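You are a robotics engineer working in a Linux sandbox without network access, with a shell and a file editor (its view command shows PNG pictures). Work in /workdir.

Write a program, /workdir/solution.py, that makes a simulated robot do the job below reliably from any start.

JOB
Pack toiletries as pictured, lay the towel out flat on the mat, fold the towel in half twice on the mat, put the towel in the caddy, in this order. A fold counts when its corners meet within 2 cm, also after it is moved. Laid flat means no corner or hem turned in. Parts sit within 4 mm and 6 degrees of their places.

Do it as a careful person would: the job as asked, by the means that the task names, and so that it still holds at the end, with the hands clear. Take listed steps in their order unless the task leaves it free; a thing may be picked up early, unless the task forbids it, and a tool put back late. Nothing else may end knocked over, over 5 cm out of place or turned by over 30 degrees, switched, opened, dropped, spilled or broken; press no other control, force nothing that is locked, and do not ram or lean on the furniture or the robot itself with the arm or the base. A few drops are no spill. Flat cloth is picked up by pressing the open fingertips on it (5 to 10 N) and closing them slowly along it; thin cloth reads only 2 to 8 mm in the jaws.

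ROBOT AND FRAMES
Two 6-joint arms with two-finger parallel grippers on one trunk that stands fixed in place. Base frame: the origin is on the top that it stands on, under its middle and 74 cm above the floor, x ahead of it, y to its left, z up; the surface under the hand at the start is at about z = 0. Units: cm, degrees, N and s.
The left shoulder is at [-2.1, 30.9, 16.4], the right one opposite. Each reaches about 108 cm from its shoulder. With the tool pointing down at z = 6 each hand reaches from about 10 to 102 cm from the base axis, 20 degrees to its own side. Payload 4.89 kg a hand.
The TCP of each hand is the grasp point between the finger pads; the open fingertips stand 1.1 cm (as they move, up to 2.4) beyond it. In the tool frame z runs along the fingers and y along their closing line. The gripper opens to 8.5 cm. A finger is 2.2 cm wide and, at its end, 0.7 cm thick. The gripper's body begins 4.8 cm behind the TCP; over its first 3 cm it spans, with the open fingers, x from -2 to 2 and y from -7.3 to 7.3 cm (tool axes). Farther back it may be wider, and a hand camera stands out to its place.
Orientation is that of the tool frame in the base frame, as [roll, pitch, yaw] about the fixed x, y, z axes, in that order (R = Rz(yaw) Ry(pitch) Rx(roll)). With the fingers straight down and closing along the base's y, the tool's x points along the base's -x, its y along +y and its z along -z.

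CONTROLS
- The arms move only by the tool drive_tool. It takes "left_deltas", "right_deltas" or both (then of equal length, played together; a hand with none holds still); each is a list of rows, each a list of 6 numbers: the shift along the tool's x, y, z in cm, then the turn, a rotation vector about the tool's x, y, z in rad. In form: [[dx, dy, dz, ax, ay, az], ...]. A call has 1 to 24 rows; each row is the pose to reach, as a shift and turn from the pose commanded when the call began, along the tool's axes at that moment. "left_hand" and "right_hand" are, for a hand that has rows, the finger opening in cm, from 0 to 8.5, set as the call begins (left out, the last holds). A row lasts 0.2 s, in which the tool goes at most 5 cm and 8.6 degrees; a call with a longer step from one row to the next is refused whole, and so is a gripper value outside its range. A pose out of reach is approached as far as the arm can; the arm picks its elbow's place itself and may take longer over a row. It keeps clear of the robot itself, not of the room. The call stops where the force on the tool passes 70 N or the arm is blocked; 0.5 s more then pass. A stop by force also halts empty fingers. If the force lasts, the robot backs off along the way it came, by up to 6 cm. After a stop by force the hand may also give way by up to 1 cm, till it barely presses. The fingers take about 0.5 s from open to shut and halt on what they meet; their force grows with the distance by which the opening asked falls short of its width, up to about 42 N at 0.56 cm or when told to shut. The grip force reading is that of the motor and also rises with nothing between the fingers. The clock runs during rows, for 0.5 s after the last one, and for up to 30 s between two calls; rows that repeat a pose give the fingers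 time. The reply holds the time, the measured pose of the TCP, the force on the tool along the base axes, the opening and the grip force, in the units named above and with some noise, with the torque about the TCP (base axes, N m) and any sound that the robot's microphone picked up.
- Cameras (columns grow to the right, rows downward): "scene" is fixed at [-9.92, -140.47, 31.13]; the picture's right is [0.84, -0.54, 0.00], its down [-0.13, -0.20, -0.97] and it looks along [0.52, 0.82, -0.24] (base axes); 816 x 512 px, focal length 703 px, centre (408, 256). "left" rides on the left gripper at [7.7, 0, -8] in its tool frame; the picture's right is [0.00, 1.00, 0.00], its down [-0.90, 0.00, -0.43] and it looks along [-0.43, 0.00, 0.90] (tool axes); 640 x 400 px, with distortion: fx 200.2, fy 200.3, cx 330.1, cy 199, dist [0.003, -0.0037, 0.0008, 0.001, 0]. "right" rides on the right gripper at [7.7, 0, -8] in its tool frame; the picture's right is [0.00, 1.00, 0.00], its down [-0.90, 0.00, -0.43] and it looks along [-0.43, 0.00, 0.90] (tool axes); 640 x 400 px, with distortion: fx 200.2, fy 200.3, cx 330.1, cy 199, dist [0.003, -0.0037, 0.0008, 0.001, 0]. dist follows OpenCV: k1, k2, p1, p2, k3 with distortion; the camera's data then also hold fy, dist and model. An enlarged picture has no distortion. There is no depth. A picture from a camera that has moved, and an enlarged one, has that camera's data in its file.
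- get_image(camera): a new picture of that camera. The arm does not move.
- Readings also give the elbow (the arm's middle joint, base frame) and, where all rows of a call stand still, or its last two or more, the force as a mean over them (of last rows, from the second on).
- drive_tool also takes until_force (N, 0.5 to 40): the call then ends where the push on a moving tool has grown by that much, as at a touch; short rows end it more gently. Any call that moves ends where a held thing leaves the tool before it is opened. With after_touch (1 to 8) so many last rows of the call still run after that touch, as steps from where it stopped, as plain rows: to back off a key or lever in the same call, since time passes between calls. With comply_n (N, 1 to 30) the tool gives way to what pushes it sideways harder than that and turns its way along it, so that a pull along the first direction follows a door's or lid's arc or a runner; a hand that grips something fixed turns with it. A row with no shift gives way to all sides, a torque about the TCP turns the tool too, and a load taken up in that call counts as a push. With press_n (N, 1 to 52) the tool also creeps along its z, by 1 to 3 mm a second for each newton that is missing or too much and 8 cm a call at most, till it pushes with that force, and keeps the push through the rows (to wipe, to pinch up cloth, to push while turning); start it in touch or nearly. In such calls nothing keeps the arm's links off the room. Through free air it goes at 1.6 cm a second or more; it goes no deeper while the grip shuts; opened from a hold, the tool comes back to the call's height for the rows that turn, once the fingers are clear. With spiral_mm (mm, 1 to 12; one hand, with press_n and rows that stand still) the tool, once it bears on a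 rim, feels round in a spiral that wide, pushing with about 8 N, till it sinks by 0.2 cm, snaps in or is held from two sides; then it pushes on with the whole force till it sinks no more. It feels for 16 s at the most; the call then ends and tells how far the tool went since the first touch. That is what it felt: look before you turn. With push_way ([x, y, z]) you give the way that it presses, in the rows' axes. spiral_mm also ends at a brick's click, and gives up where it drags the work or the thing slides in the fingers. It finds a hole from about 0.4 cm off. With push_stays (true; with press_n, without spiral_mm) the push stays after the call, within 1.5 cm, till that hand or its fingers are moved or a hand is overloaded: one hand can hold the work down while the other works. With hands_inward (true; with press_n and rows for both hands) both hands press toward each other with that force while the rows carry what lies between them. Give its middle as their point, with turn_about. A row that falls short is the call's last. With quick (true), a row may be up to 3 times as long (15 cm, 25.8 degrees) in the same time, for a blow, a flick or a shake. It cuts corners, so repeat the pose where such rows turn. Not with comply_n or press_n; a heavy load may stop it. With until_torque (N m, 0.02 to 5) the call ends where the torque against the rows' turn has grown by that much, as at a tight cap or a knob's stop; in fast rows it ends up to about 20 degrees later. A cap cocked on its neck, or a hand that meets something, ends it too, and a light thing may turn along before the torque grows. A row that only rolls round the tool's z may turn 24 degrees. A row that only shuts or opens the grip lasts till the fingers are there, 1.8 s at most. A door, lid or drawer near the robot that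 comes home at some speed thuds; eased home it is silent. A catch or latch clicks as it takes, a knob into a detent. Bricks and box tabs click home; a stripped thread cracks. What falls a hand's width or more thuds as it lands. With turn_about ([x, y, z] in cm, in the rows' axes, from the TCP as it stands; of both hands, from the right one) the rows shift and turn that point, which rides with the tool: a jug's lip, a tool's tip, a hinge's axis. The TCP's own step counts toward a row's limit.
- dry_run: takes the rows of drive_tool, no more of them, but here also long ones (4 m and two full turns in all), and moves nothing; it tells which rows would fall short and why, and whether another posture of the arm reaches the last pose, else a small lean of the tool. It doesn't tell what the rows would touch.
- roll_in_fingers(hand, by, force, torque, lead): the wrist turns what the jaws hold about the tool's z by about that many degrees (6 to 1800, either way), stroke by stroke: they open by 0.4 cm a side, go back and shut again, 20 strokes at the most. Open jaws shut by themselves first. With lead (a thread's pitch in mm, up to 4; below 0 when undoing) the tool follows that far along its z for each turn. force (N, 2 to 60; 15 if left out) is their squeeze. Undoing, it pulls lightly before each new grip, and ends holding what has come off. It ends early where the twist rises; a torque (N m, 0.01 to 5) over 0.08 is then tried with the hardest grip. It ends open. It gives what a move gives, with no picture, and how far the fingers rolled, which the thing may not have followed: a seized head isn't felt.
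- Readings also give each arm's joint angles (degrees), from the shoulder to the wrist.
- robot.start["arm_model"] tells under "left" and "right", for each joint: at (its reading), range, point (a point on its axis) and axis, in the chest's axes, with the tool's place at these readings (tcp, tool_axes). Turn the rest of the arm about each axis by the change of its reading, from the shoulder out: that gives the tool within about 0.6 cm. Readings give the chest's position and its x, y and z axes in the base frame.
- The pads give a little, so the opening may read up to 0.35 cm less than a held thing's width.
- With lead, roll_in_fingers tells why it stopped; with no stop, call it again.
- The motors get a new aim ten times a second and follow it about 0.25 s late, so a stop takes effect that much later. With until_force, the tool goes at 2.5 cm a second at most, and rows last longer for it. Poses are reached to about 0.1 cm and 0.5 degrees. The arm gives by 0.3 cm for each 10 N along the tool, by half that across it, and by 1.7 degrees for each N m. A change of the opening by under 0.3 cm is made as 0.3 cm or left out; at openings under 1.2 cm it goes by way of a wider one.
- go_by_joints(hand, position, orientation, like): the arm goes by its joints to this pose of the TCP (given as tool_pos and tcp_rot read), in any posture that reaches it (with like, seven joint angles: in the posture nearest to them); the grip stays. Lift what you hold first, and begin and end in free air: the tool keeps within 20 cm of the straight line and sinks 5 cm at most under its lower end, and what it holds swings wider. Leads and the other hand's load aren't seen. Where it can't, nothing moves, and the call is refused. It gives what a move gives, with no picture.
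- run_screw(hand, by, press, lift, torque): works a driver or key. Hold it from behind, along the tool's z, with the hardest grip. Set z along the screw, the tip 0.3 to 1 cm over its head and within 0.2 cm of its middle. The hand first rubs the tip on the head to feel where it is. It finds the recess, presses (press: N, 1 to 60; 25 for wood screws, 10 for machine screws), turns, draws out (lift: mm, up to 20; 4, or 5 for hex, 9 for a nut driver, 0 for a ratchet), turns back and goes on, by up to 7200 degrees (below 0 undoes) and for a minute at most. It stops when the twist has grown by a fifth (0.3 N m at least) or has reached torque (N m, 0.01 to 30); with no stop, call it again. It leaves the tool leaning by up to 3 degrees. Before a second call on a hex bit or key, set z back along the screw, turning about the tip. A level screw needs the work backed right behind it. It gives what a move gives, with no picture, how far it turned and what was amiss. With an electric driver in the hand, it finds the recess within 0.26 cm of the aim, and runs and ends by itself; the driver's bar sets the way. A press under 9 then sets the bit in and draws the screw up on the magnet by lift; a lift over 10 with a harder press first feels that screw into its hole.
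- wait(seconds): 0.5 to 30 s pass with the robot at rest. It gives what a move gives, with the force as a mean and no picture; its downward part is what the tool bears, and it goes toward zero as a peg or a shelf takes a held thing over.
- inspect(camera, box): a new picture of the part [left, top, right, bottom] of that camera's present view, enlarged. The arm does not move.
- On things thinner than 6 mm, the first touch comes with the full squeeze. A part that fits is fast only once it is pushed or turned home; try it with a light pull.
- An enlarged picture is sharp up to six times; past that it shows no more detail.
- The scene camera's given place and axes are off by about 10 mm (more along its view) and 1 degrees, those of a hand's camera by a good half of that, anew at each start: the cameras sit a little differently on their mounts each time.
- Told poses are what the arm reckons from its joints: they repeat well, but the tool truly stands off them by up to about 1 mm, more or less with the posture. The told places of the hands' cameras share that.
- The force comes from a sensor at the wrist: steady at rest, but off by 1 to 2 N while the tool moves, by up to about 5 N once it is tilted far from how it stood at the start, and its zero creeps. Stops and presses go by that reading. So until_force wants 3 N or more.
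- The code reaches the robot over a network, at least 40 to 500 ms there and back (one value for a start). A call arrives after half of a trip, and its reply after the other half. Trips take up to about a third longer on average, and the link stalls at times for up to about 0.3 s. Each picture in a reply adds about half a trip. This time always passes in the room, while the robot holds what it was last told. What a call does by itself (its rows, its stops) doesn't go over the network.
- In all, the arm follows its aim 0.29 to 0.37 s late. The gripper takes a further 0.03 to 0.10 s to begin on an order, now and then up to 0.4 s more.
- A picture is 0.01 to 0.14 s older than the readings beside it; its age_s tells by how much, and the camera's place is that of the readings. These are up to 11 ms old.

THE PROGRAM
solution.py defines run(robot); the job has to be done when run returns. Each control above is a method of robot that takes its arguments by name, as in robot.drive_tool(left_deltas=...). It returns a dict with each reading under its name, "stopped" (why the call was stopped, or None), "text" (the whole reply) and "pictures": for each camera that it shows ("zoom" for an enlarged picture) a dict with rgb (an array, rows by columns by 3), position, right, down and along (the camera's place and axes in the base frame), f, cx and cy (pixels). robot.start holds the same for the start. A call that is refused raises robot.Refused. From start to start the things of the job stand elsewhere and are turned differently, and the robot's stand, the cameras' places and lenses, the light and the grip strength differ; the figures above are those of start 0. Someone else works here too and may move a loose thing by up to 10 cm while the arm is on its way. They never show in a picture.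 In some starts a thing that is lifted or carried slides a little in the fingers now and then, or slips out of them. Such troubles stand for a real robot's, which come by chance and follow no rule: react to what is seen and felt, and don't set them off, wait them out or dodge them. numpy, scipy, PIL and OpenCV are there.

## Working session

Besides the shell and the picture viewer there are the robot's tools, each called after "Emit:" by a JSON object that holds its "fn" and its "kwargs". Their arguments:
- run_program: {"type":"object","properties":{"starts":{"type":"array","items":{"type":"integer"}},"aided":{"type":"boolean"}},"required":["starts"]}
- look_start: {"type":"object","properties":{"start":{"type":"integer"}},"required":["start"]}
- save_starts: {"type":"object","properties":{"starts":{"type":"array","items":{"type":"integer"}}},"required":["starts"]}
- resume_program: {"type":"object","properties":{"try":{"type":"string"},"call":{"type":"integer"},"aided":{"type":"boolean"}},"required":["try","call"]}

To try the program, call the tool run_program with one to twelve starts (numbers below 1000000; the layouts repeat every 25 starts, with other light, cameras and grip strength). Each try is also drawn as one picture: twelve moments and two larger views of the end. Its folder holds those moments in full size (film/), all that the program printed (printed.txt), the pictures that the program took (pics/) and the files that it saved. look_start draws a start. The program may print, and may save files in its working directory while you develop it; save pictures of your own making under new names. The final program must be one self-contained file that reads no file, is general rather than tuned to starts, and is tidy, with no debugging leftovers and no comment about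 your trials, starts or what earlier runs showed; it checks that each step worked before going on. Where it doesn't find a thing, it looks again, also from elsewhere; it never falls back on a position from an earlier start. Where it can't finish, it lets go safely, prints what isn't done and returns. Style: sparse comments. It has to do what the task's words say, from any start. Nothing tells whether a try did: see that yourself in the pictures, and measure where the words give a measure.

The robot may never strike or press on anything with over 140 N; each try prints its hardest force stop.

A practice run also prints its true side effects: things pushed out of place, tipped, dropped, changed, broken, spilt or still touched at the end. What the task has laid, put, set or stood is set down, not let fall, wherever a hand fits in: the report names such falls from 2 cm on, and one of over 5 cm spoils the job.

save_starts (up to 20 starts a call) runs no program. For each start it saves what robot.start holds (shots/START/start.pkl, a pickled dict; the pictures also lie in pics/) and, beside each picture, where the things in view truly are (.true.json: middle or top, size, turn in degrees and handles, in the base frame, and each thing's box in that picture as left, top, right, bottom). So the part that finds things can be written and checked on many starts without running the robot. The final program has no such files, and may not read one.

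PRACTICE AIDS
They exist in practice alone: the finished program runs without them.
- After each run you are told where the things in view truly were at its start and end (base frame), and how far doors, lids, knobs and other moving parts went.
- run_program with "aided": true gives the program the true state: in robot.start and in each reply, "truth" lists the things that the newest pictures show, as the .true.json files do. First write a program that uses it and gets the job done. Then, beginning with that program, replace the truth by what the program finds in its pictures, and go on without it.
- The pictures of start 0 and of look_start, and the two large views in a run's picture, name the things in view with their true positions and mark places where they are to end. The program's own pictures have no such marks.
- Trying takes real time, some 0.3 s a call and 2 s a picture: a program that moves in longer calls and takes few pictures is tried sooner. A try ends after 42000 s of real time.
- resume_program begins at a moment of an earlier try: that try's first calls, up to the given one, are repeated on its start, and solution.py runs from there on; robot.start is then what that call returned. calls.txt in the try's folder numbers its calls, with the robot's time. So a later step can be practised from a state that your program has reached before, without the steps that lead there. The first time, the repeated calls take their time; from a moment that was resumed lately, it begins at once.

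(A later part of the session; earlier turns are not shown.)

```bash
cd /workdir && ls && wc -l src/*.py && cat src/a_core.py
```

```text
__pycache__
build.sh
crop.py
ed.py
ends.py
exp1.py
f1.py
f2.py
last.sh
lg.sh
lib0.py
mkstate.py
mont.py
pics
rl.sh
runs
s2.py
see.py
shots
sm.sh
solution.py
src
st.py
start0
sv.sh
tab.py
tab2.py
tmp
tr.py
tv.py
xb.sh
  236 src/a_core.py
  237 src/b_vision.py
  350 src/c_pack.py
  412 src/d_towel.py
   11 src/e_run.py
   53 src/z_dev.py
 1299 total
"""Packs the toiletries, lays the towel on the mat, folds it twice and puts it in the caddy.

Lengths are in cm and angles in degrees. A pose is a 4 x 4 matrix in the base frame.
"""
from dataclasses import dataclass

import cv2
import numpy as np
from numpy.linalg import inv, norm
from scipy.ndimage import gaussian_filter1d, map_coordinates
from scipy.spatial import ConvexHull
from scipy.spatial.transform import Rotation


class Unfinished(Exception):
    """A step of the job can't be brought to its end."""


class Setback(Exception):
    """One attempt at a step went wrong; the step may be tried again."""


def expect(condition):
    if not condition:
        raise Setback


# ---------------------------------------------------------------- geometry

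DOWN = np.diag([-1.0, 1.0, -1.0, 1.0])
CAMERA_OFFSET = 7.7


def frame(x=0.0, y=0.0, z=0.0, yaw=0.0, pitch=0.0, roll=0.0):
    pose = np.eye(4)
    pose[:3, :3] = Rotation.from_euler("xyz", [roll, pitch, yaw], degrees=True).as_matrix()
    pose[:3, 3] = x, y, z
    return pose


def tool(x, y, z, yaw=0.0):
    """Fingers down; at yaw 0 they close along y and the camera is on the robot's side."""
    return frame(x, y, z, yaw) @ DOWN


def spot(pose):
    return pose[:3, 3].copy()


def bearing(vector):
    return np.degrees(np.arctan2(vector[1], vector[0]))


def heading(pose):
    return wrap(bearing(pose[:, 1]) - 90)


def wrap(angle, period=360):
    return (angle + period / 2) % period - period / 2


def unit(vector):
    return np.asarray(vector) / (norm(vector, axis=-1, keepdims=True) + 1e-12)


def shifted(pose, x=0.0, y=0.0, z=0.0):
    return frame(x, y, z) @ pose


def at_height(pose, z):
    return shifted(pose, z=z - pose[2, 3])


def turned(pose, turn):
    """The pose turned in its place by a rotation vector in base axes."""
    pose = pose.copy()
    pose[:3, :3] = Rotation.from_rotvec(turn, degrees=True).as_matrix() @ pose[:3, :3]
    return pose


def offset(values):
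    return turned(frame(*values[:3]), values[3:6])


def turn_between(a, b):
    return Rotation.from_matrix(b[:3, :3] @ a[:3, :3].T).as_rotvec(degrees=True)


def nearest_turn(pose, yaw):
    """Of a pose and its half turn, the one that heads nearer to this yaw."""
    return pose if abs(wrap(heading(pose) - yaw)) <= 90 else pose @ frame(yaw=180)


def tilt(pose):
    return np.degrees(np.arccos(np.clip(pose[2, 2], -1, 1)))


def apart(a, b):
    return norm(spot(a) - spot(b))


def apply(pose, points):
    return np.asarray(points) @ pose[:3, :3].T + pose[:3, 3]


def line(a, b, step=4.0):
    shift, turn = spot(b) - spot(a), turn_between(a, b)
    rows = int(max(norm(shift) / step, norm(turn) / 7.5)) + 1
    return [turned(shifted(a, *shift * k), turn * k) for k in np.arange(1, rows + 1) / rows]


def block(length, width, bottom, top, corner=0.0, edge=0.0):
    """Points that span a box with rounded upright corners and rounded level edges."""
    points = []
    for lean in np.radians([0, 30, 60, 90] if edge else [0]):
        radius, inset = corner - edge * (1 - np.cos(lean)), edge * (1 - np.sin(lean))
        for angle in np.radians(np.arange(0, 91, 15) if corner else [0]):
            x = length / 2 - corner + radius * np.cos(angle)
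            y = width / 2 - corner + radius * np.sin(angle)
            points += [(i * x, j * y, z) for i in (-1, 1) for j in (-1, 1)
                       for z in (bottom + inset, top - inset)]
    return np.array(points)


def tip_reach(opening):
    """How far the fingertips stand beyond the TCP."""
    return 2.4 - 0.018 * opening ** 2


def hand_shape(opening):
    """Convex pieces of the gripper in the tool frame."""
    tip, inner = tip_reach(opening), opening / 2
    pad = [(x, y, z) for x in (-1.1, 1.1)
           for y, z in ((inner, tip), (inner + 0.7, tip), (inner, tip - 3.8), (inner + 2, tip - 3.8))]
    link = [(x, y, z) for x in (-1.9, 1.9)
            for y, z in ((inner + 0.3, tip - 3.8), (inner + 3, tip - 4.5), (inner + 3, -7.5), (0, -7))]
    palm = block(7.5, 7.5, -15, -6.5, 3.7)
    return [np.array(piece) * (1, side, 1) for piece in (pad, link) for side in (-1, 1)] + [
        np.vstack([palm, block(4, 6, -5, -4.8)])]


# ---------------------------------------------------------------- motion

class Rig:
    """The robot, its two arms and their latest readings."""

    def __init__(self, robot):
        self.robot = robot
        self.readings = dict(robot.start)
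        self.left, self.right = Arm(self, "left", 1), Arm(self, "right", -1)
        self.clicks = 0

    def drive(self, paths, opening=None, **options):
        """Plays each arm's list of poses, all together; tells whether they ran to their end."""
        rows = max(map(len, paths.values()))
        paths = {arm: [arm.pose] + path + path[-1:] * (rows - len(path)) for arm, path in paths.items()}
        for first in range(0, rows, 24):
            call = dict(options)
            for arm, path in paths.items():
                steps = inv(path[first]) @ np.array(path[first + 1:first + 25])
                turns = Rotation.from_matrix(steps[:, :3, :3]).as_rotvec()
                call[f"{arm.name}_deltas"] = np.hstack([steps[:, :3, 3], turns]).round(5).tolist()
                if opening is not None and first == 0:
                    call[f"{arm.name}_hand"] = float(opening)
            self.readings = self.robot.drive_tool(**call)
            self.clicks += "snap" in str(self.readings.get("heard"))
            if self.readings["stopped"] or "out of reach" in self.readings["text"]:
                return False
        return True


class Arm:
    NEAREST = 26.0

    def __init__(self, rig, name, side):
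        self.rig, self.name, self.side = rig, name, side
        self.foot = np.array([6.0, 42.0 * side])
        self.mount, self.cast = np.eye(4), None

    def reading(self, key):
        return self.rig.readings[f"{self.name}_{key}"]

    @property
    def pose(self):
        return frame(*self.reading("tool_pos"), *self.reading("tcp_rot")[::-1])

    @property
    def opening(self):
        return self.reading("opening")

    def path(self, *poses, step=4.0):
        ends = [self.pose, *poses]
        return [pose for a, b in zip(ends, poses) for pose in line(a, b, step)]

    def move(self, *poses, step=4.0, **options):
        return self.rig.drive({self: self.path(*poses, poses[-1], step=step)}, **options)

    def stay(self, rows=1, **options):
        return self.rig.drive({self: [self.pose] * rows}, **options)

    def rise(self, by, **options):
        """Backs off upward. After a press the aim lies deeper than the hand, so this comes first."""
        return self.move(shifted(self.pose, z=by), **options)

    def route(self, goal, height):
        """A path up to a free height, around the arm's own foot and down to the goal."""
        start = self.pose
        ends = [at_height(pose, max(height, pose[2, 3])) for pose in (start, goal)]
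        keep = min(29, *(norm(pose[:2, 3] - self.foot) for pose in ends))
        middle = []
        for pose in line(*ends, 3.8):
            outward = pose[:2, 3] - self.foot
            middle.append(shifted(pose, *unit(outward) * max(0, keep - norm(outward))))
        return self.path(ends[0], *middle, goal, step=4.6) + [goal]

    def travel(self, goal, height=14.5, **options):
        if not self.rig.drive({self: self.route(goal, height)}, **options):
            raise Unfinished(f"the {self.name} arm was stopped on its way")

    def within_reach(self, pose):
        """Close to its own foot the arm gets down only with the wrist leaning outward."""
        outward = pose[:2, 3] - self.foot
        lean = np.clip(3 * (self.NEAREST - norm(outward)), 0, 30)
        return turned(pose, lean * unit([-outward[1], outward[0], 0]))

    def look(self, at=None):
        """A picture of the hand's camera: its whole view, or the part around a point."""
        box = [0, 0, 640, 400]
        if at is not None:
            x, y, z = apply(inv(self.pose @ frame(CAMERA_OFFSET, 0, -8, pitch=-25.6)), at)
            left = int(np.clip(110 + 200 * y / z, 0, 200))
            top = int(np.clip(62 - 200 * x / z, 0, 125))
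            box = [left, top, left + 440, top + 275]
        return View(self, self.rig.robot.inspect(camera=self.name, box=box)["pictures"]["zoom"])
```

```bash
cd /workdir && cat src/d_towel.py
```

```text
# ---------------------------------------------------------------- the towel

CORNERS = np.array([(-1, 1), (-1, -1), (1, -1), (1, 1)])


class Towel:
    """The towel as one picture shows it. Places are (x, y) in a frame that lies on the table."""

    def __init__(self, view, base, level=0.5):
        self.view, self.base, self.level = view, base, level
        self.area = self.patch()
        contours, _ = cv2.findContours(self.area, cv2.RETR_EXTERNAL, cv2.CHAIN_APPROX_NONE)
        expect(contours)
        self.pixels = np.vstack(contours)[:, 0]

    def patch(self):
        """The teal stripes and the white between them, which is brighter and warmer than the mat."""
        view = self.view
        teal = view.mask(TEAL) & view.silhouette([block(56, 90, 0, 0)], frame(30.5, self.base[1, 3] + 8))
        away = cv2.distanceTransform(1 - teal, cv2.DIST_L2, 3)
        whiteness = cv2.GaussianBlur(view.log @ np.float32([2, 1, -2]), (0, 0), 0.8)
        plain = view.neutral & (view.hand == 0) & (away > 3)
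        expect((plain & (away < 12)).sum() > 100)
        bright = np.percentile(whiteness[plain & (away < 12)], 85)
        dark = np.percentile(whiteness[plain & (away < 70)], 25)
        white = view.neutral & (whiteness > bright - np.clip(0.55 * (bright - dark), 0.3, 0.7))
        blend = (away < 5) & (abs(wrap(view.hue - TEAL.hue)) < TEAL.spread) & (view.saturation > 0.28)
        mask = cv2.morphologyEx(teal | (white | blend) & (view.hand == 0), cv2.MORPH_CLOSE, np.ones((7, 7)))
        count, labels = cv2.connectedComponents(cv2.morphologyEx(mask, cv2.MORPH_OPEN, np.ones((3, 3))))
        shares = np.bincount(labels[teal > 0], minlength=count)
        return ((labels > 0) & (shares[labels] > 0.1 * teal.sum())).astype(np.uint8)

    def centred(self):
        """The same in the towel's own frame, at the height that its folds give it."""
        _, sides, yaw = cv2.minAreaRect(self.outline().astype(np.float32))
        self.base = self.base @ frame(yaw=wrap(yaw + 90 * np.argmin(sides), 180))
        self.level = (0.5, 1.0, 1.8)[self.folds]
        corners = self.corners
        self.base = self.base @ frame(*corners.mean(0), 0, bearing(CORNERS[:, 1] @ corners) - 90)
        return self

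    def is_cut_off(self):
        return self.area.sum() > self.area[1:-1, 1:-1].sum()

    def outline(self, level=None):
        return apply(inv(self.base), self.view.ground(self.pixels, level or self.level))[:, :2]

    def corner(self, ahead, left):
        points = self.outline()
        return points[np.argmax(points @ (ahead, left))]

    @property
    def corners(self):
        return np.array([self.corner(*signs) for signs in CORNERS])

    @property
    def ends(self):
        return norm(self.corners[[0, 1]] - self.corners[[3, 2]], axis=1)

    @property
    def edges(self):
        return norm(self.corners[[0, 3]] - self.corners[[1, 2]], axis=1)

    @property
    def folds(self):
        return 0 if self.ends.max() > 20 else 1 if self.edges.max() > 35 else 2

    def span(self, signs, axis, level):
        """From a corner along an axis to the crease, just inside the towel's edge."""
        inward = (self.corner(*signs) - self.outline(level)) * signs
        return inward[abs(inward[:, 1 - axis] - 4) < 2, axis].max(initial=0)

    def from_above(self, image):
        """The image around the towel, a millimetre to the pixel; rows run along y."""
        grid = np.meshgrid(np.arange(-20, 20, 0.1), np.arange(-28, 28, 0.1), [self.level], indexing="ij")
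        return self.view.sample(image, apply(self.base, np.stack(grid, -1)[:, :, 0]))

    def bare_end(self):
        """Folded twice: how much of the lower half's white end shows beyond the upper half's teal one."""
        white, teal = (self.from_above(mask)[160:240].argmax(1)
                       for mask in (self.area, self.area & self.view.mask(TEAL)))
        return np.percentile(teal - white, 90) / 10

    def is_smooth(self):
        """The stripes' edges run straight across, unless a hem is turned in."""
        inner = cv2.erode(self.from_above(self.area), np.ones((31, 31))) > 0
        stripes = self.from_above(self.view.log[..., 1] - self.view.log[..., 0])
        across, along = np.abs(np.gradient(cv2.GaussianBlur(stripes, (0, 0), 1.5)))
        edges = inner & (np.hypot(across, along) > 0.04)
        note("jog", 100 * (edges & (across > along)).sum() / (1 + edges.sum()))
        return (edges & (across > along)).sum() < 0.02 * edges.sum()


def arc(start, end, height):
    """Points along a half ellipse."""
    angles = np.linspace(0, np.pi, 21)[1:, None]
    return start + np.subtract(end, start) * (1 - np.cos(angles)) / 2 + np.sin(angles) * (0, 0, height)


def lower_tip(base, x, z, lean, opening=1.5):
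    """A hand that leans out along a frame's x, its lower fingertip at this place in the frame."""
    return base @ frame(x, 0, z, 0, lean) @ tool(-opening / 2, 0, tip_reach(opening), -90)


class Folder:
    """Lays the towel on the mat, folds it twice and puts it in the caddy.

    Points are those of the fingertips, in the frame that the towel had at the last overview.
    """

    def __init__(self, rig, packer):
        self.rig, self.packer = rig, packer
        self.mat = self.towel = self.near = self.far = None

    def run(self):
        self.find_mat()
        for turn in range(14):
            try:
                if self.advance(self.overview(), turn):
                    return
            except Setback:
                note("SETBACK", where())
                self.let_go()
        raise Unfinished("the towel would not lie as it should")

    def advance(self, towel, turn):
        """Takes the step that the towel's state calls for; tells whether it is in the caddy."""
        ends, edges = towel.ends, towel.edges
        note("sides", ends, edges, inv(self.mat) @ towel.base)
        if towel.folds == 0:
            note("STAGE flat")
            if self.slide_to(3, 1.8, 3):
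                pass
            elif ends.min() > 26.3 and edges.min() > 42.3 and towel.is_smooth():
                self.fold_once()
            else:
                self.smooth()
        elif towel.folds == 1:
            note("STAGE once")
            if self.slide_to(-1.5, 3.5, 5):
                pass
            elif not towel.is_smooth():
                self.turn_hem_out(towel.corners, 3 * (turn % 2))
            elif ends.max() < 15 and edges.max() < 46.3:
                self.fold_twice()
            else:
                raise Unfinished("the corners of the first fold don't meet")
        else:
            note("STAGE twice", towel.bare_end())
            if towel.bare_end() > 2.5:
                self.turn_end_out(towel.corner(-1, -1))
            elif ends.max() < 17 and edges.max() < 25:
                return self.stow()
            else:
                raise Unfinished("the corners of the second fold don't meet")
        return False

    # finding

    def find_mat(self):
        """Finds the mat with the right hand's camera and calibrates the left hand's camera on it."""
        left, right = self.rig.left, self.rig.right
        for y in (min(self.packer.caddy[1, 3] + 55, 5), -30, 0, -55):
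            right.travel(tool(40, y, 32), 22, opening=8.5)
            views = [right.look()]
            for rough, sighting in views[0].candidates(MAT):
                pose = fit([sighting], nearest_turn(rough @ frame(yaw=90), 0), ON_LEVEL)
                if sighting.agreement(pose) > 0.8 and sighting.misfit(pose) < 2:
                    self.mat = pose
            if self.mat is not None:
                break
        else:
            raise Unfinished("the mat was not found")
        y = self.mat[1, 3]
        note("mat", self.mat)
        self.park(right)
        for pose in (tool(42, y + 20, 16, -90), tool(41, y + 4, 26), tool(42, y + 2, 22, 70)):
            left.travel(pose, 26)
            views.append(left.look())
        found, gap = calibrate(left, views, {MAT: self.mat})
        note("left calibrated", gap, found[MAT], spot(left.mount), turn_between(np.eye(4), left.mount))
        self.near, self.far = (left, right) if y > 2 else (right, left)

    def park(self, arm):
        y = self.mat[1, 3]
        arm.travel(tool(36, max(y + 50, 45), 32) if arm.side > 0 else tool(40, min(y - 45, -45), 28), 26)

    def overview(self):
        self.park(self.far)
        middle = self.mat @ frame(0, 4)
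        for _ in range(3):
            self.near.travel(tool(np.clip(middle[0, 3] + 3, 33, 45), middle[1, 3], 28), 22, opening=8.5)
            self.towel = Towel(self.near.look(spot(middle)), self.mat).centred()
            if not self.towel.is_cut_off():
                break
            middle = self.towel.base
        return self.towel

    def look(self, arm):
        return Towel(arm.look(), self.towel.base, self.towel.level)

    def look_closely(self, arm, signs):
        """A corner's place as seen from where the hand is; it must lie where the overview showed it."""
        corner = self.look(arm).corner(*signs)
        note("closely", corner, corner - self.towel.corner(*signs))
        expect(norm(corner - self.towel.corner(*signs)) < 1.5)
        return corner

    # moving

    def tips(self, arm, point, turn, opening):
        """With a turn of 90 the jaws close along x and the camera is on the outer side."""
        return arm.within_reach(self.towel.base @ tool(*point, -turn * arm.side)) @ frame(z=-tip_reach(opening))

    def approach(self, points, turn, opening):
        for arm in (self.near, self.far):
            if arm in points:
                arm.travel(self.tips(arm, points[arm], turn, opening), 22, opening=opening)

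    def move(self, ways, turn, opening, step=4.0):
        """Moves the fingertips of each hand through its points, all hands together."""
        poses = {arm: [self.tips(arm, point, turn, opening) for point in way] for arm, way in ways.items()}
        paths = {arm: arm.path(*way, way[-1], step=step) for arm, way in poses.items()}
        expect(self.rig.drive(paths, opening=opening or None))

    def touch(self, places, level, turn, opening):
        self.move({arm: [(*place, level + 4), (*place, level + 1.2)] for arm, place in places.items()}, turn, opening, 3)
        for arm in places:
            arm.move(shifted(arm.pose, z=-3), step=0.4, until_force=3.5)

    def lift(self, arms, by):
        return self.rig.drive({arm: arm.path(*[shifted(arm.pose, z=by)] * 2) for arm in arms})

    def pinch(self, places, layers, turn, opening):
        """Presses the open fingertips on the cloth and closes them along it."""
        self.touch(places, 0.5 * layers, turn, opening)
        self.rig.drive({arm: [arm.pose] * 2 for arm in places}, opening=0, press_n=7)
        self.lift(places, 0.6)
        expect(all(arm.opening > 0.29 * layers for arm in places))

    def let_go(self):
        arms = (self.near, self.far)
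        self.rig.drive({arm: [arm.pose] for arm in arms}, opening=4.5)
        self.lift(arms, 4)

    # laying out

    def slide_to(self, ahead, slack, skew):
        """Unless the towel lies about there on the mat, both hands draw it there."""
        goal = self.mat @ frame(ahead, 0.5)
        if apart(goal, self.towel.base) < slack and abs(heading(goal) - heading(self.towel.base)) < skew:
            return False
        self.draw({self.rig.left: (0, 7), self.rig.right: (0, -19.5)}, goal, 90)
        return True

    def draw(self, places, goal, turn):
        """Slides the towel to the goal under fingertips that press on it."""
        shift = goal @ inv(self.towel.base)
        self.approach({arm: (*place, 7) for arm, place in places.items()}, turn, 7.5)
        self.touch(places, self.towel.level, turn, 7.5)
        self.rig.drive({arm: arm.path(*[shift @ arm.pose] * 2, step=1.2) for arm in places}, press_n=5)
        self.lift(places, 5)

    def smooth(self):
        """Strokes from the middle out past the corners, just above the cloth."""
        arms = (self.near, self.far)
        self.approach({arm: (0, 11 * arm.side, 6) for arm in arms}, 0, 1.5)
        for ahead in (-1, 1):
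            stroke = np.array([(3, 11, 4), (3, 11, 0.9), (14, 22, 0.9), (14, 22, 4)])
            self.move({arm: stroke * (ahead * arm.side, arm.side, 1) for arm in arms}, 0, 1.5, 1.5)

    # folding

    def fold_once(self):
        """Both hands bring the far corners onto the near ones, a little to the right of them:
        the second fold shifts the inner layers back."""
        towel, arms = self.towel, (self.near, self.far)
        self.approach({arm: (*towel.corner(1, arm.side) - (6, 7 * arm.side), 5) for arm in arms}, 90, 4.8)
        grips = {arm: self.look_closely(arm, (1, arm.side)) - (2.75, 2.4 * arm.side) for arm in arms}
        self.pinch(grips, 1, 90, 4.8)
        holds = {self.rig.left: (6.3, -3.25), self.rig.right: (7.05, 1.3)}

        def aim(arm, hand):
            held = self.look(arm)
            corner, span = held.corner(-1, arm.side), held.span((-1, arm.side), 0, 1.2)
            note("WIDTH", arm.name[0], hand - corner, span)
            goal = corner + holds[arm]
            return corner, goal + (0.6 * (hand[0] - 2 * (span - 13.5) - goal[0]), 0)

        ends = {arm: towel.corner(-1, arm.side) + holds[arm] + (2, 0) for arm in arms}
        corners = self.bring_over(grips, ends, aim, 90, (0.8, 3.1, 6))
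        self.let_go()
        self.turn_hem_out([corners[self.rig.left], corners[self.rig.right]])

    def fold_twice(self):
        """One hand brings the left end onto the right one."""
        towel, arm = self.towel, self.near
        self.approach({arm: (*towel.corner(-1, 1) + (7, -4.2), 6)}, 0, 5)
        grip = self.look_closely(arm, (-1, 1)) + (6.9, -4.1)
        self.pinch({arm: grip}, 2, 0, 5)

        def aim(arm, hand):
            held = self.look(arm)
            corner, span = held.corner(-1, -1), held.span((-1, -1), 1, 1.6)
            note("WIDTH", hand - corner, span)
            goal = corner + (7.3, 8.8)
            return corner, goal + (0, 0.5 * (hand[1] - 2 * (span - 23.05) - goal[1]))

        corners = self.bring_over({arm: grip}, {arm: towel.corner(-1, -1) + (7.3, 11)}, aim, 0, (1.2, 5.1, 9))
        self.let_go()
        self.turn_end_out(corners[arm])

    def bring_over(self, grips, ends, aim, turn, heights):
        """Swings the held edge over and swings again till the crease lies right.

        aim tells, for a hand at a place, the corner that it goes to and where the hand should be.
        """
        low, high, bow = heights
        ways = {arm: arc((*grips[arm], low), (*end, high), bow) for arm, end in ends.items()}
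        self.move(ways, turn, 0)
        for _ in range(3):
            aims = {arm: aim(arm, way[-1, :2]) for arm, way in ways.items()}
            shifts = {arm: np.append(aims[arm][1] - way[-1, :2], 0) for arm, way in ways.items()}
            error = max(map(norm, shifts.values()))
            if error > 5:
                break
            back = 7 if error > 0.35 else 1
            self.move({arm: [*way[:-back - 1:-1], *way[-back:] + shifts[arm]] for arm, way in ways.items()}, turn, 0)
            ways = {arm: way + shifts[arm] for arm, way in ways.items()}
            if back == 1:
                break
        return {arm: corner for arm, (corner, _) in aims.items()}

    def turn_hem_out(self, corners, inset=0):
        """A hem that was pinched from above falls back on the fold; the fingers catch its edge and lift it over."""
        stroke = [(11.3, 7), (11.3, 2.3), (10.3, 1.5), (6.8, 1.5), (5.5, 2.4), (4, 2.9), (0.5, 2.9), (0.5, 6)]
        starts = {self.rig.left: corners[0] - (0, 7.7 + inset), self.rig.right: corners[1] + (0, 6.5 + inset)}
        self.rake({arm: [(x + ahead, y, z) for ahead, z in stroke] for arm, (x, y) in starts.items()}, 0, 8)

    def turn_end_out(self, corner):
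        stroke = [(17, 8), (15.5, 3), (9, 2.8), (6.5, 3.8), (3, 4), (3, 8)]
        self.rake({self.near: [(*corner + (6.5, left), z) for left, z in stroke]}, 90, 5.5)

    def rake(self, ways, turn, opening):
        if any(arm.pose[2, 3] > 16 for arm in ways):
            self.approach({arm: way[0] for arm, way in ways.items()}, turn, opening)
        self.move({arm: way[:1] for arm, way in ways.items()}, turn, opening)
        self.move(ways, turn, opening, 0.9)

    # stowing

    def stow(self):
        self.scoop(self.present())
        self.lay_in()
        arm = self.rig.right
        arm.travel(self.packer.caddy @ tool(-2, -1, 16.4, -90), opening=8.5)
        arm.look()
        note("STAGE stowed")
        return True

    def present(self):
        """Draws the towel to where both hands get at its open end. Returns a frame there, x pointing outward."""
        arm = self.rig.right
        goal = frame(36, max(self.mat[1, 3] - 10, -25), 0, 55) @ frame(y=11)
        self.park(self.rig.left)
        self.draw({arm: (0, 0)}, goal, -90)
        arm.travel(goal @ tool(0, -4, 20, -90))
        towel = Towel(arm.look(), goal).centred()
        note("STAGE presented", inv(goal) @ towel.base, towel.corners, towel.bare_end())
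        expect(apart(towel.base, goal) < 3)
        return towel.base @ frame(0, towel.corners[1:3, 1].mean(), 0, -90)

    def scoop(self, end):
        """The left hand bunches the open end into an arch, and the right one gets a finger under it."""
        arm, helper = self.rig.right, self.rig.left
        middle = end @ frame(y=0.4)
        arm.travel(lower_tip(middle, 7, 2, 55, 6), 10, opening=6)
        stops = [end @ frame(-4.5, 0, z, 0, -30) @ tool(0, 0, tip_reach(8.5)) for z in (6.5, 4, 0.3)]
        helper.travel(stops[0], 20, opening=8.5)
        helper.move(stops[1])
        helper.move(stops[2], step=0.4, until_force=3.5)
        helper.stay(2, opening=7, press_n=6)
        arm.move(lower_tip(middle, 1, 0.72, 48, 6))
        arm.move(lower_tip(middle, -1, 0.72, 48, 6), lower_tip(middle, -1.8, 1, 62, 6), step=0.3)
        helper.stay(2, opening=5.5, press_n=6)
        arm.move(lower_tip(middle, -3.3, 1, 62, 6), step=0.4)
        for opening in (4, 2.5, 0):
            arm.move(lower_tip(middle, -3.3, 1.2, 50, max(opening, 1.5)), opening=opening)
        helper.move(helper.pose @ frame(z=-6), opening=6.5)
        self.park(helper)
        note("STAGE scooped", arm.opening)
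        expect(arm.move(lower_tip(middle, -6, 10, 35), lower_tip(middle, -16, 26, 20), step=2))

    def lay_in(self):
        """Lands the hanging crease at the bay's near wall and draws the towel taut toward the divider."""
        arm, packer = self.rig.right, self.packer

        def over_bay(*place):
            return lower_tip(packer.caddy @ frame(y=1), *place)

        for _ in range(3):
            arm.travel(over_bay(-8, 26, 20))
            moved = packer.follow_caddy(arm.look())
            note("STAGE hang", moved, packer.caddy)
            if moved < 1:
                break
        way = [(-14.5, 24, 20), (-14.5, 19.5, 20), (-4, 15.5, 30), (3, 10, 40), (6, 6, 42), (2.9, 3.1, 42)]
        expect(arm.move(*(over_bay(*place) for place in way), step=1.2))
        arm.move(over_bay(*way[-1], 4.5), opening=4.5)
        arm.move(over_bay(8.5, 6, 42, 4.5), step=0.6)
```

```bash
cd /workdir && cat src/e_run.py src/z_dev.py build.sh xb.sh tmp/y0.py tmp/y1.py
```

```text
def run(robot):
    rig = Rig(robot)
    rig.drive({arm: arm.path(tool(*arm.pose[:2, 3], 38)) for arm in (rig.left, rig.right)})
    rig.left.travel(tool(36, 55, 40))
    packer = Packer(rig.right)
    try:
        packer.run()
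        note("STAGE packed")
        Folder(rig, packer).run()
    except Unfinished as reason:
        note("UNFINISHED", reason)


# ================================================================ dev harness
import pickle, sys, traceback
np.set_printoptions(precision=2, suppress=True, linewidth=250)
_log = open('log.txt', 'w')
def _fmt(a):
    if isinstance(a, np.ndarray) and a.shape == (4, 4): return f'{np.r_[spot(a), heading(a)]}'
    if isinstance(a, (float, np.floating)): return f'{a:.2f}'
    return str(a).replace('\n', '')
def note(*a): print('  #', *map(_fmt, a), file=_log, flush=True)
def where(): return [f'{f.name}:{f.line[:50]}' for f in traceback.extract_tb(sys.exc_info()[2]) if f.name != 'expect'][-1]
_WATCH = ('caddy', 'soap dish', 'pink soap', 'soap dish lid', 'travel shampoo', 'shampoo cap', 'towel', 'white toiletry tray', 'caddy leaflet', 'mosquito trap', 'emergency lantern', 'charging chart')
class _Spy:
    def __init__(s, robot): s._r = robot; s.start = robot.start; s.Refused = robot.Refused; s.n = 0; s.T = {}; s.truth = robot.start.get('truth'); s.all = {}
    def __getattr__(s, name):
        f = getattr(s._r, name)
        def call(**kw):
            rep = f(**kw); s.n += 1; s.last = rep
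            who = [fr.name for fr in traceback.extract_stack()[:-1] if fr.name not in ('drive', 'move', 'stay', 'travel', '_look', 'look', '<listcomp>', '<dictcomp>')][-1]
            if name == 'drive_tool':
                for h in ('left', 'right'):
                    if h + '_deltas' in kw:
                        o = {k: round(v, 1) for k, v in kw.items() if isinstance(v, (int, float))}
                        snd = [l for l in rep['text'].split('\n') if not l.startswith(('left_', 'right_', 'time_s', 'chest', 'stopped in', 'left joints', 'right joints', 'truth', 'head pan', 'stops so far'))]
                        print(f"{s.n} {who} {h[0]} t={rep['time_s']} p={rep[h+'_tool_pos']} r={rep[h+'_tcp_rot']} F={rep[h+'_contact_force']} o={rep[h+'_opening']} g={rep[h+'_grip_force']} {o or ''} {'STOP ' + rep['stopped'].replace('the force on the tool changed by as much as was asked; the', 'touch' + ' ' * 200)[11:150].strip() if rep['stopped'] else ''} {snd or ''}", file=_log, flush=True)
            if rep.get('truth'):
                s.truth = rep['truth']
                for t in s.truth:
                    if t['name'] in _WATCH and 'centre' in t:
                        s.all[t['name']] = t
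                        v = np.r_[t['centre'], t['yaw'] / 10, t['tilt'] / 10] if 'yaw' in t else np.r_[np.ravel(t['own_corners']), t['top_z']] / 3
                        if t['name'] not in s.T or abs(v - s.T[t['name']]).max() > .05:
                            s.T[t['name']] = v
                            print('      =', t['name'], *((t['centre'], t['yaw'], t['tilt']) if 'yaw' in t else (t['own_corners'], t['top_z'], t['lies_open'])), file=_log, flush=True)
            s.who = who
            return rep
        return call
_plain_look = Arm.look
def _look(self, *a, **k):
    v = _plain_look(self, *a, **k); s = self.rig.robot
    name = f'w{s.n:03d}_{s.who}_{self.name[0]}'
    print(name, file=_log, flush=True)
    pickle.dump(dict(pic=s.last['pictures']['zoom'], truth=list(s.all.values()), mount=self.mount, st={k: x for k, x in self.rig.readings.items() if k not in ('pictures', 'truth')}), open(name + '.pkl', 'wb'))
    return v
Arm.look = _look
_plain_run = run
def run(robot):
    global SPY
    SPY = _Spy(robot)
    try: (globals().get('dev_run') or _plain_run)(SPY)
    except Exception:
        print(traceback.format_exc(), file=_log, flush=True); raise
#!/bin/bash
# build.sh [extra.py]: dev build;  build.sh final: without notes and harness
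cd /workdir
if [ "$1" = final ]; then cat src/[a-e]_*.py | grep -v '^ *note(' > solution.py; else cat src/[a-e]_*.py src/z_dev.py $1 > solution.py; fi
python3 -m py_compile solution.py; python3 -m pyflakes solution.py 2>/dev/null
#!/bin/bash
cd /workdir; ./build.sh "tmp/state.py tmp/y0.py tmp/y1.py"
def SCENE(at, size=22):
    global _SP
    if '_SP' not in globals(): _SP = SPY.get_image(camera='scene')['pictures']['scene']
    p = _SP
    d = np.array(at) - p['position']; z = d @ p['along']
    u, v = p['cx'] + p['f'] * (d @ p['right']) / z, p['cy'] + p['f'] * (d @ p['down']) / z
    H, W = p['rgb'].shape[:2]; w = min(W / 2, size * p['f'] / z); h = w * H / W
    u = np.clip(u, w, W - w); v = np.clip(v, h, H - h)
    r = SPY.inspect(camera='scene', box=[int(u - w), int(v - h), int(u + w), int(v + h)])
    pickle.dump(dict(pic=r['pictures']['zoom']), open(f'w{SPY.n:03d}_scene.pkl', 'wb'))
def JAW(arm):
    r = SPY.inspect(camera=arm.name, box=[170, 110, 490, 310]); p = dict(r['pictures']['zoom'])
    pickle.dump(dict(pic=p), open(f'w{SPY.n:03d}_jaw.pkl', 'wb'))
def offs(F):
    c = apply(inv(F @ frame(yaw=90)), TW()); return (c - c[1])[[0, 2, 3], :2]
fm = lambda a: ''.join('(%.1f %.1f)' % tuple(v) for v in a)
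def REL(tag, F):
    c = TW(); print('  # REL', tag, fm(offs(F)), '=%.1f' % max(norm((a - b)[:2]) for a in c for b in c), 'c1', apply(inv(F), c[1]).round(1), 'top', SPY.all['towel']['top_z'], file=_log, flush=True)
def xscoop(f, end, inset=5, shut=4, depth=3, pick=50, z=0.9, pics=False, enter=62):
    arm, helper = f.rig.right, f.rig.left; REL('before', end)
    arm.travel(lower_tip(end, 3.5, 2, enter, 5.5), 10, opening=5.5)
    stops = [end @ frame(-inset, 0, h, 0, -25) @ tool(0, 0, tip_reach(8)) for h in (6.5, 3.5, 0.3)]
    helper.travel(stops[0], 20, opening=8); helper.move(stops[1]); helper.move(stops[2], step=0.4, until_force=3.5)
    helper.stay(2, opening=shut, press_n=6)
    arm.move(lower_tip(end, 1, z, enter, 5.5)); pics and JAW(arm)
    arm.move(lower_tip(end, -depth, z, enter, 5.5), step=0.5); pics and JAW(arm)
    helper.stay(2, opening=8, press_n=5); helper.move(helper.pose @ frame(z=-6)); f.park(helper)
    for o in (5.5, 4, 2.5, 0): arm.move(lower_tip(end, -depth, 1.2, pick, max(o, 1.5)), opening=o)
    REL(f'shut {arm.opening}', end); pics and JAW(arm)
    arm.move(lower_tip(end, -6, 10, 35), lower_tip(end, -16, 26, 20), step=2)
def SIDE(arm, at, size=16):
    x, y, z = apply(inv(arm.pose @ frame(CAMERA_OFFSET, 0, -8, pitch=-25.6)), at)
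    u, v, w = 330 + 200 * y / z, 199 - 200 * x / z, min(200 * size / z, 318); h = w * 400 / 640
    u = np.clip(u, w, 640 - w); v = np.clip(v, h, 400 - h)
    r = SPY.inspect(camera=arm.name, box=[int(u - w), int(v - h), int(u + w), int(v + h)])
    p = dict(r['pictures']['zoom']); p['rgb'] = p['rgb'][::-1, ::-1].copy()
    pickle.dump(dict(pic=p), open(f'w{SPY.n:03d}_side.pkl', 'wb'))
def endframe():
    t = SPY.all['towel']; k = np.array(t['corners'])[:, :2]; c = TW()[:, :2].mean(0)
    k = k[np.argsort(norm(k - c, axis=1))]
    mid = k[:2].mean(0); return frame(*mid, 0, bearing(mid - k[2:].mean(0)))
def WIDE(arm, box=(170, 60, 490, 260)):
    r = SPY.inspect(camera=arm.name, box=list(box)); p = dict(r['pictures']['zoom']); p['rgb'] = np.rot90(p['rgb'], -1).copy()
    h = p['rgb'].shape[0]; p['rgb'] = p['rgb'][h // 6:h * 5 // 6].copy()
    pickle.dump(dict(pic=p), open(f'w{SPY.n:03d}_jaw.pkl', 'wb'))
def xscoop2(f, end, inset=6, shut=2.6, lift=2.6, side=0.6, depth=3, pick=50, z=0.85, pics=False, enter=64, off=0):
    arm, helper = f.rig.right, f.rig.left; REL('before', end); mid = end @ frame(y=side)
    arm.travel(lower_tip(mid, 3.5, 2, enter, 5.5), 10, opening=5.5)
    stops = [end @ frame(-inset, off, h, 0, -25) @ tool(0, 0, tip_reach(8)) for h in (6.5, 3.5, 0.3)]
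    helper.travel(stops[0], 20, opening=8); helper.move(stops[1]); helper.move(stops[2], step=0.4, until_force=3.5)
    helper.stay(2, opening=shut, press_n=6); low = helper.pose
    helper.rise(lift, step=1); REL('arch', end)
    arm.move(lower_tip(mid, 1, z, enter, 5.5)); pics and JAW(arm)
    arm.move(lower_tip(mid, -depth, z, enter, 5.5), step=0.5); pics and JAW(arm); REL('in', end)
    helper.move(low, step=0.7)
    helper.stay(2, opening=8, press_n=5); helper.move(helper.pose @ frame(z=-6)); f.park(helper); REL('spread', end); pics and JAW(arm)
    for o in (5.5, 4, 2.5, 0): arm.move(lower_tip(mid, -depth, 1.2, pick, max(o, 1.5)), opening=o)
    REL(f'shut {arm.opening}', end); pics and JAW(arm)
    arm.move(lower_tip(mid, -6, 10, 35), lower_tip(mid, -16, 26, 20), step=2)
def JAW(arm):
    r = SPY.inspect(camera=arm.name, box=[200, 90, 500, 290]); p = dict(r['pictures']['zoom']); p['rgb'] = np.rot90(p['rgb'], -1).copy()
    pickle.dump(dict(pic=p), open(f'w{SPY.n:03d}_jaw.pkl', 'wb'))
PATHS = dict(
 A=[(-12.5, 24, 20), (-12.5, 19, 20), (-3.5, 13, 30), (1.4, 7, 40), (2.9, 3.1, 42)],
 B=[(-14.5, 24, 20), (-14.5, 19.5, 20), (-4, 15.5, 30), (3, 10, 40), (6, 6, 42), (2.9, 3.1, 42)],
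 C=[(-14.5, 24, 20), (-14.5, 19.5, 20), (-5, 15, 30), (1, 9.5, 40), (3.2, 5, 42), (2.9, 3.1, 42)])

def creaseframe():
    t = SPY.all['towel']; k = np.array(t['corners'])[:, :2]; c = TW()[:, :2].mean(0)
    k = k[np.argsort(norm(k - c, axis=1))]
    mid = k[2:].mean(0); return frame(*mid, 0, bearing(k[:2].mean(0) - mid))
def FRONT(arm, end, tag=''):
    r = SPY.inspect(camera=arm.name, box=[200, 0, 520, 200]); p = dict(r['pictures']['zoom'])
    g = np.stack(np.meshgrid([0.], np.arange(-8, 8, 1 / 32), np.arange(6.5, -2, -1 / 32), indexing='ij'), -1)[0].transpose(1, 0, 2)
    d = apply(end, g) - p['position']; z = d @ p['along']
    u, v = p['cx'] + p['f'] * (d @ p['right']) / z, p['cy'] + p['f'] * (d @ p['down']) / z
    im = cv2.remap(p['rgb'], u.astype('f4'), v.astype('f4'), cv2.INTER_LINEAR)
    cv2.rectangle(im, (256 - 35, int(32 * (6.5 - .85))), (256 + 35, int(32 * 6.3)), (255, 0, 0), 1)
    cv2.putText(im, tag, (5, 262), 0, .7, (255, 255, 0), 2); p['rgb'] = im
    pickle.dump(dict(pic=p), open(f'w{SPY.n:03d}_front.pkl', 'wb'))
def JAW(arm, tag=''):
    r = SPY.inspect(camera=arm.name, box=[260, 150, 452, 270]); p = dict(r['pictures']['zoom']); p['rgb'] = np.rot90(p['rgb'], -1).copy()
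    cv2.putText(p['rgb'], tag, (5, p['rgb'].shape[0] - 12), 0, 1.3, (255, 255, 0), 3)
    pickle.dump(dict(pic=p), open(f'w{SPY.n:03d}_jaw.pkl', 'wb'))
def JAW(arm, tag=''):
    r = SPY.inspect(camera=arm.name, box=[300, 170, 428, 250]); p = dict(r['pictures']['zoom']); p['rgb'] = (255 * (np.rot90(p['rgb'], -1) / 255) ** .6).astype('u1').copy()
    cv2.putText(p['rgb'], tag, (5, p['rgb'].shape[0] - 12), 0, 1.3, (255, 255, 0), 3)
    pickle.dump(dict(pic=p), open(f'w{SPY.n:03d}_jaw.pkl', 'wb'))
def xscoop3(f, end, inset=4.5, side=0.4, depth=3.3, pick=50, second=5.5, pics=False):
    arm, helper = f.rig.right, f.rig.left; REL('before', end); mid = end @ frame(y=side)
    T = lambda x, z, lean, o=6: lower_tip(mid, x, z, lean, o)
    arm.travel(T(7, 2, 55), 10, opening=6)
    stops = [end @ frame(-inset, 0, h, 0, -30) @ tool(0, 0, tip_reach(8.5)) for h in (6.5, 4, 0.3)]
    helper.travel(stops[0], 20, opening=8.5); helper.move(stops[1]); helper.move(stops[2], step=0.4, until_force=3.5)
    helper.stay(2, opening=7, press_n=6)
    arm.move(T(1, 0.72, 48)); arm.move(T(-1, 0.72, 48), T(-1.8, 1.0, 62), step=0.3); REL('half', end)
    helper.stay(2, opening=second, press_n=6)
    arm.move(T(-depth, 1.0, 62), step=0.4); REL('in', end); pics and JAW(arm)
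    for o in (4, 2.5, 0): arm.move(T(-depth, 1.2, pick, max(o, 1.5)), opening=o)
    helper.move(helper.pose @ frame(z=-6)); f.park(helper)
    REL(f'shut {arm.opening}', end)
    arm.move(lower_tip(mid, -6, 10, 35), lower_tip(mid, -16, 26, 20), step=2)
def xscoop3(f, end, inset=4.5, side=0.4, off=0, depth=3.3, pick=50, first=7, second=5.5, spread=8.5):
    arm, helper = f.rig.right, f.rig.left; REL('before', end); mid = end @ frame(y=side)
    T = lambda x, z, lean, o=6: lower_tip(mid, x, z, lean, o)
    arm.travel(T(7, 2, 55), 10, opening=6)
    stops = [end @ frame(-inset, off, h, 0, -30) @ tool(0, 0, tip_reach(8.5)) for h in (6.5, 4, 0.3)]
    helper.travel(stops[0], 20, opening=8.5); helper.move(stops[1]); helper.move(stops[2], step=0.4, until_force=3.5)
    helper.stay(2, opening=first, press_n=6)
    arm.move(T(1, 0.72, 48)); arm.move(T(-1, 0.72, 48), T(-1.8, 1.0, 62), step=0.3)
    helper.stay(2, opening=second, press_n=6)
    arm.move(T(-depth, 1.0, 62), step=0.4); REL('in', end)
    helper.stay(2, opening=spread, press_n=5); helper.move(helper.pose @ frame(z=-6)); REL('spread', end)
    return T
def find_end(f, goal):
    arm = f.rig.right
    arm.travel(goal @ tool(0, -4, 20, -90), opening=8.5)
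    towel = Towel(arm.look(), goal).centred()
    return towel.base @ frame(0, towel.corners[1:3, 1].mean(), 0, -90)
def xscoop4(f, end, inset=4.5, side=0.4, off=0, depth=3.3, pick=50, first=7, second=5.5, spread=8.5, yaw=0):
    arm, helper = f.rig.right, f.rig.left
    T = lambda x, z, lean, o=6, yaw=yaw: lower_tip(end @ frame(x, side, 0, yaw), 0, z, lean, o)
    arm.travel(T(7, 2, 55), 10, opening=6)
    stops = [end @ frame(-inset, off, h, 0, -30) @ tool(0, 0, tip_reach(8.5)) for h in (6.5, 4, 0.3)]
    helper.travel(stops[0], 20, opening=8.5); helper.move(stops[1]); helper.move(stops[2], step=0.4, until_force=3.5)
    helper.stay(2, opening=first, press_n=6)
    arm.move(T(1, 0.72, 48)); arm.move(T(-1, 0.72, 48), T(-1.8, 1.0, 62), step=0.3)
    helper.stay(2, opening=second, press_n=6)
    arm.move(T(-depth, 1.0, 62), step=0.4)
    helper.stay(2, opening=spread, press_n=5); helper.move(helper.pose @ frame(z=-6)); f.park(helper)
    for o in (4, 2.5, 0): arm.move(T(-depth, 1.2, pick, max(o, 1.5), 0), opening=o)
    f.read = arm.opening
    arm.move(T(-6, 10, 40, 1.5, 0), T(-16, 26, 30, 1.5, 0), step=2)
    c = TW(); f.droop = c[2, 2] - c[1, 2]
def xland(f, C, way):
    arm = f.rig.right; B = lambda x, y, z, lean, o=1.5: lower_tip(C @ frame(y=y), x, z, lean, o)
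    arm.move(*[B(*p) for p in way], step=1.2)
    arm.move(B(*way[-1], 4.5), opening=4.5)
    x, y, z, lean = way[-1]; arm.move(B(x + 5.6, y, z + 2.9, lean, 4.5), step=0.6)
WD = [(-15.5, 0, 25, 25), (-15.5, 0, 20.5, 25), (-5, 0, 16, 30), (1, -0.5, 10, 40), (3.7, -1, 6.5, 42), (1.2, 0.5, 2.8, 42)]
def dev_run(robot):
    f = resumed(robot); arm, helper = f.rig.right, f.rig.left; f.overview(); end = f.present(); REL('before', end)
    goal = end @ frame(-11, 0, 0, 90); C = end @ frame(-5, 0, -0.2)
    for k, kw in enumerate((dict(depth=2.5), dict(depth=2.5), dict(depth=2.5, yaw=-20, side=0.8), dict(depth=2.5, yaw=-20, side=0.8), dict(depth=2.5, off=-1.2, side=-0.8))):
        xscoop4(f, end, **kw); xland(f, C, WD)
        end = find_end(f, goal); REL(f'{kw} o{f.read} droop {f.droop:.1f}', C)
```

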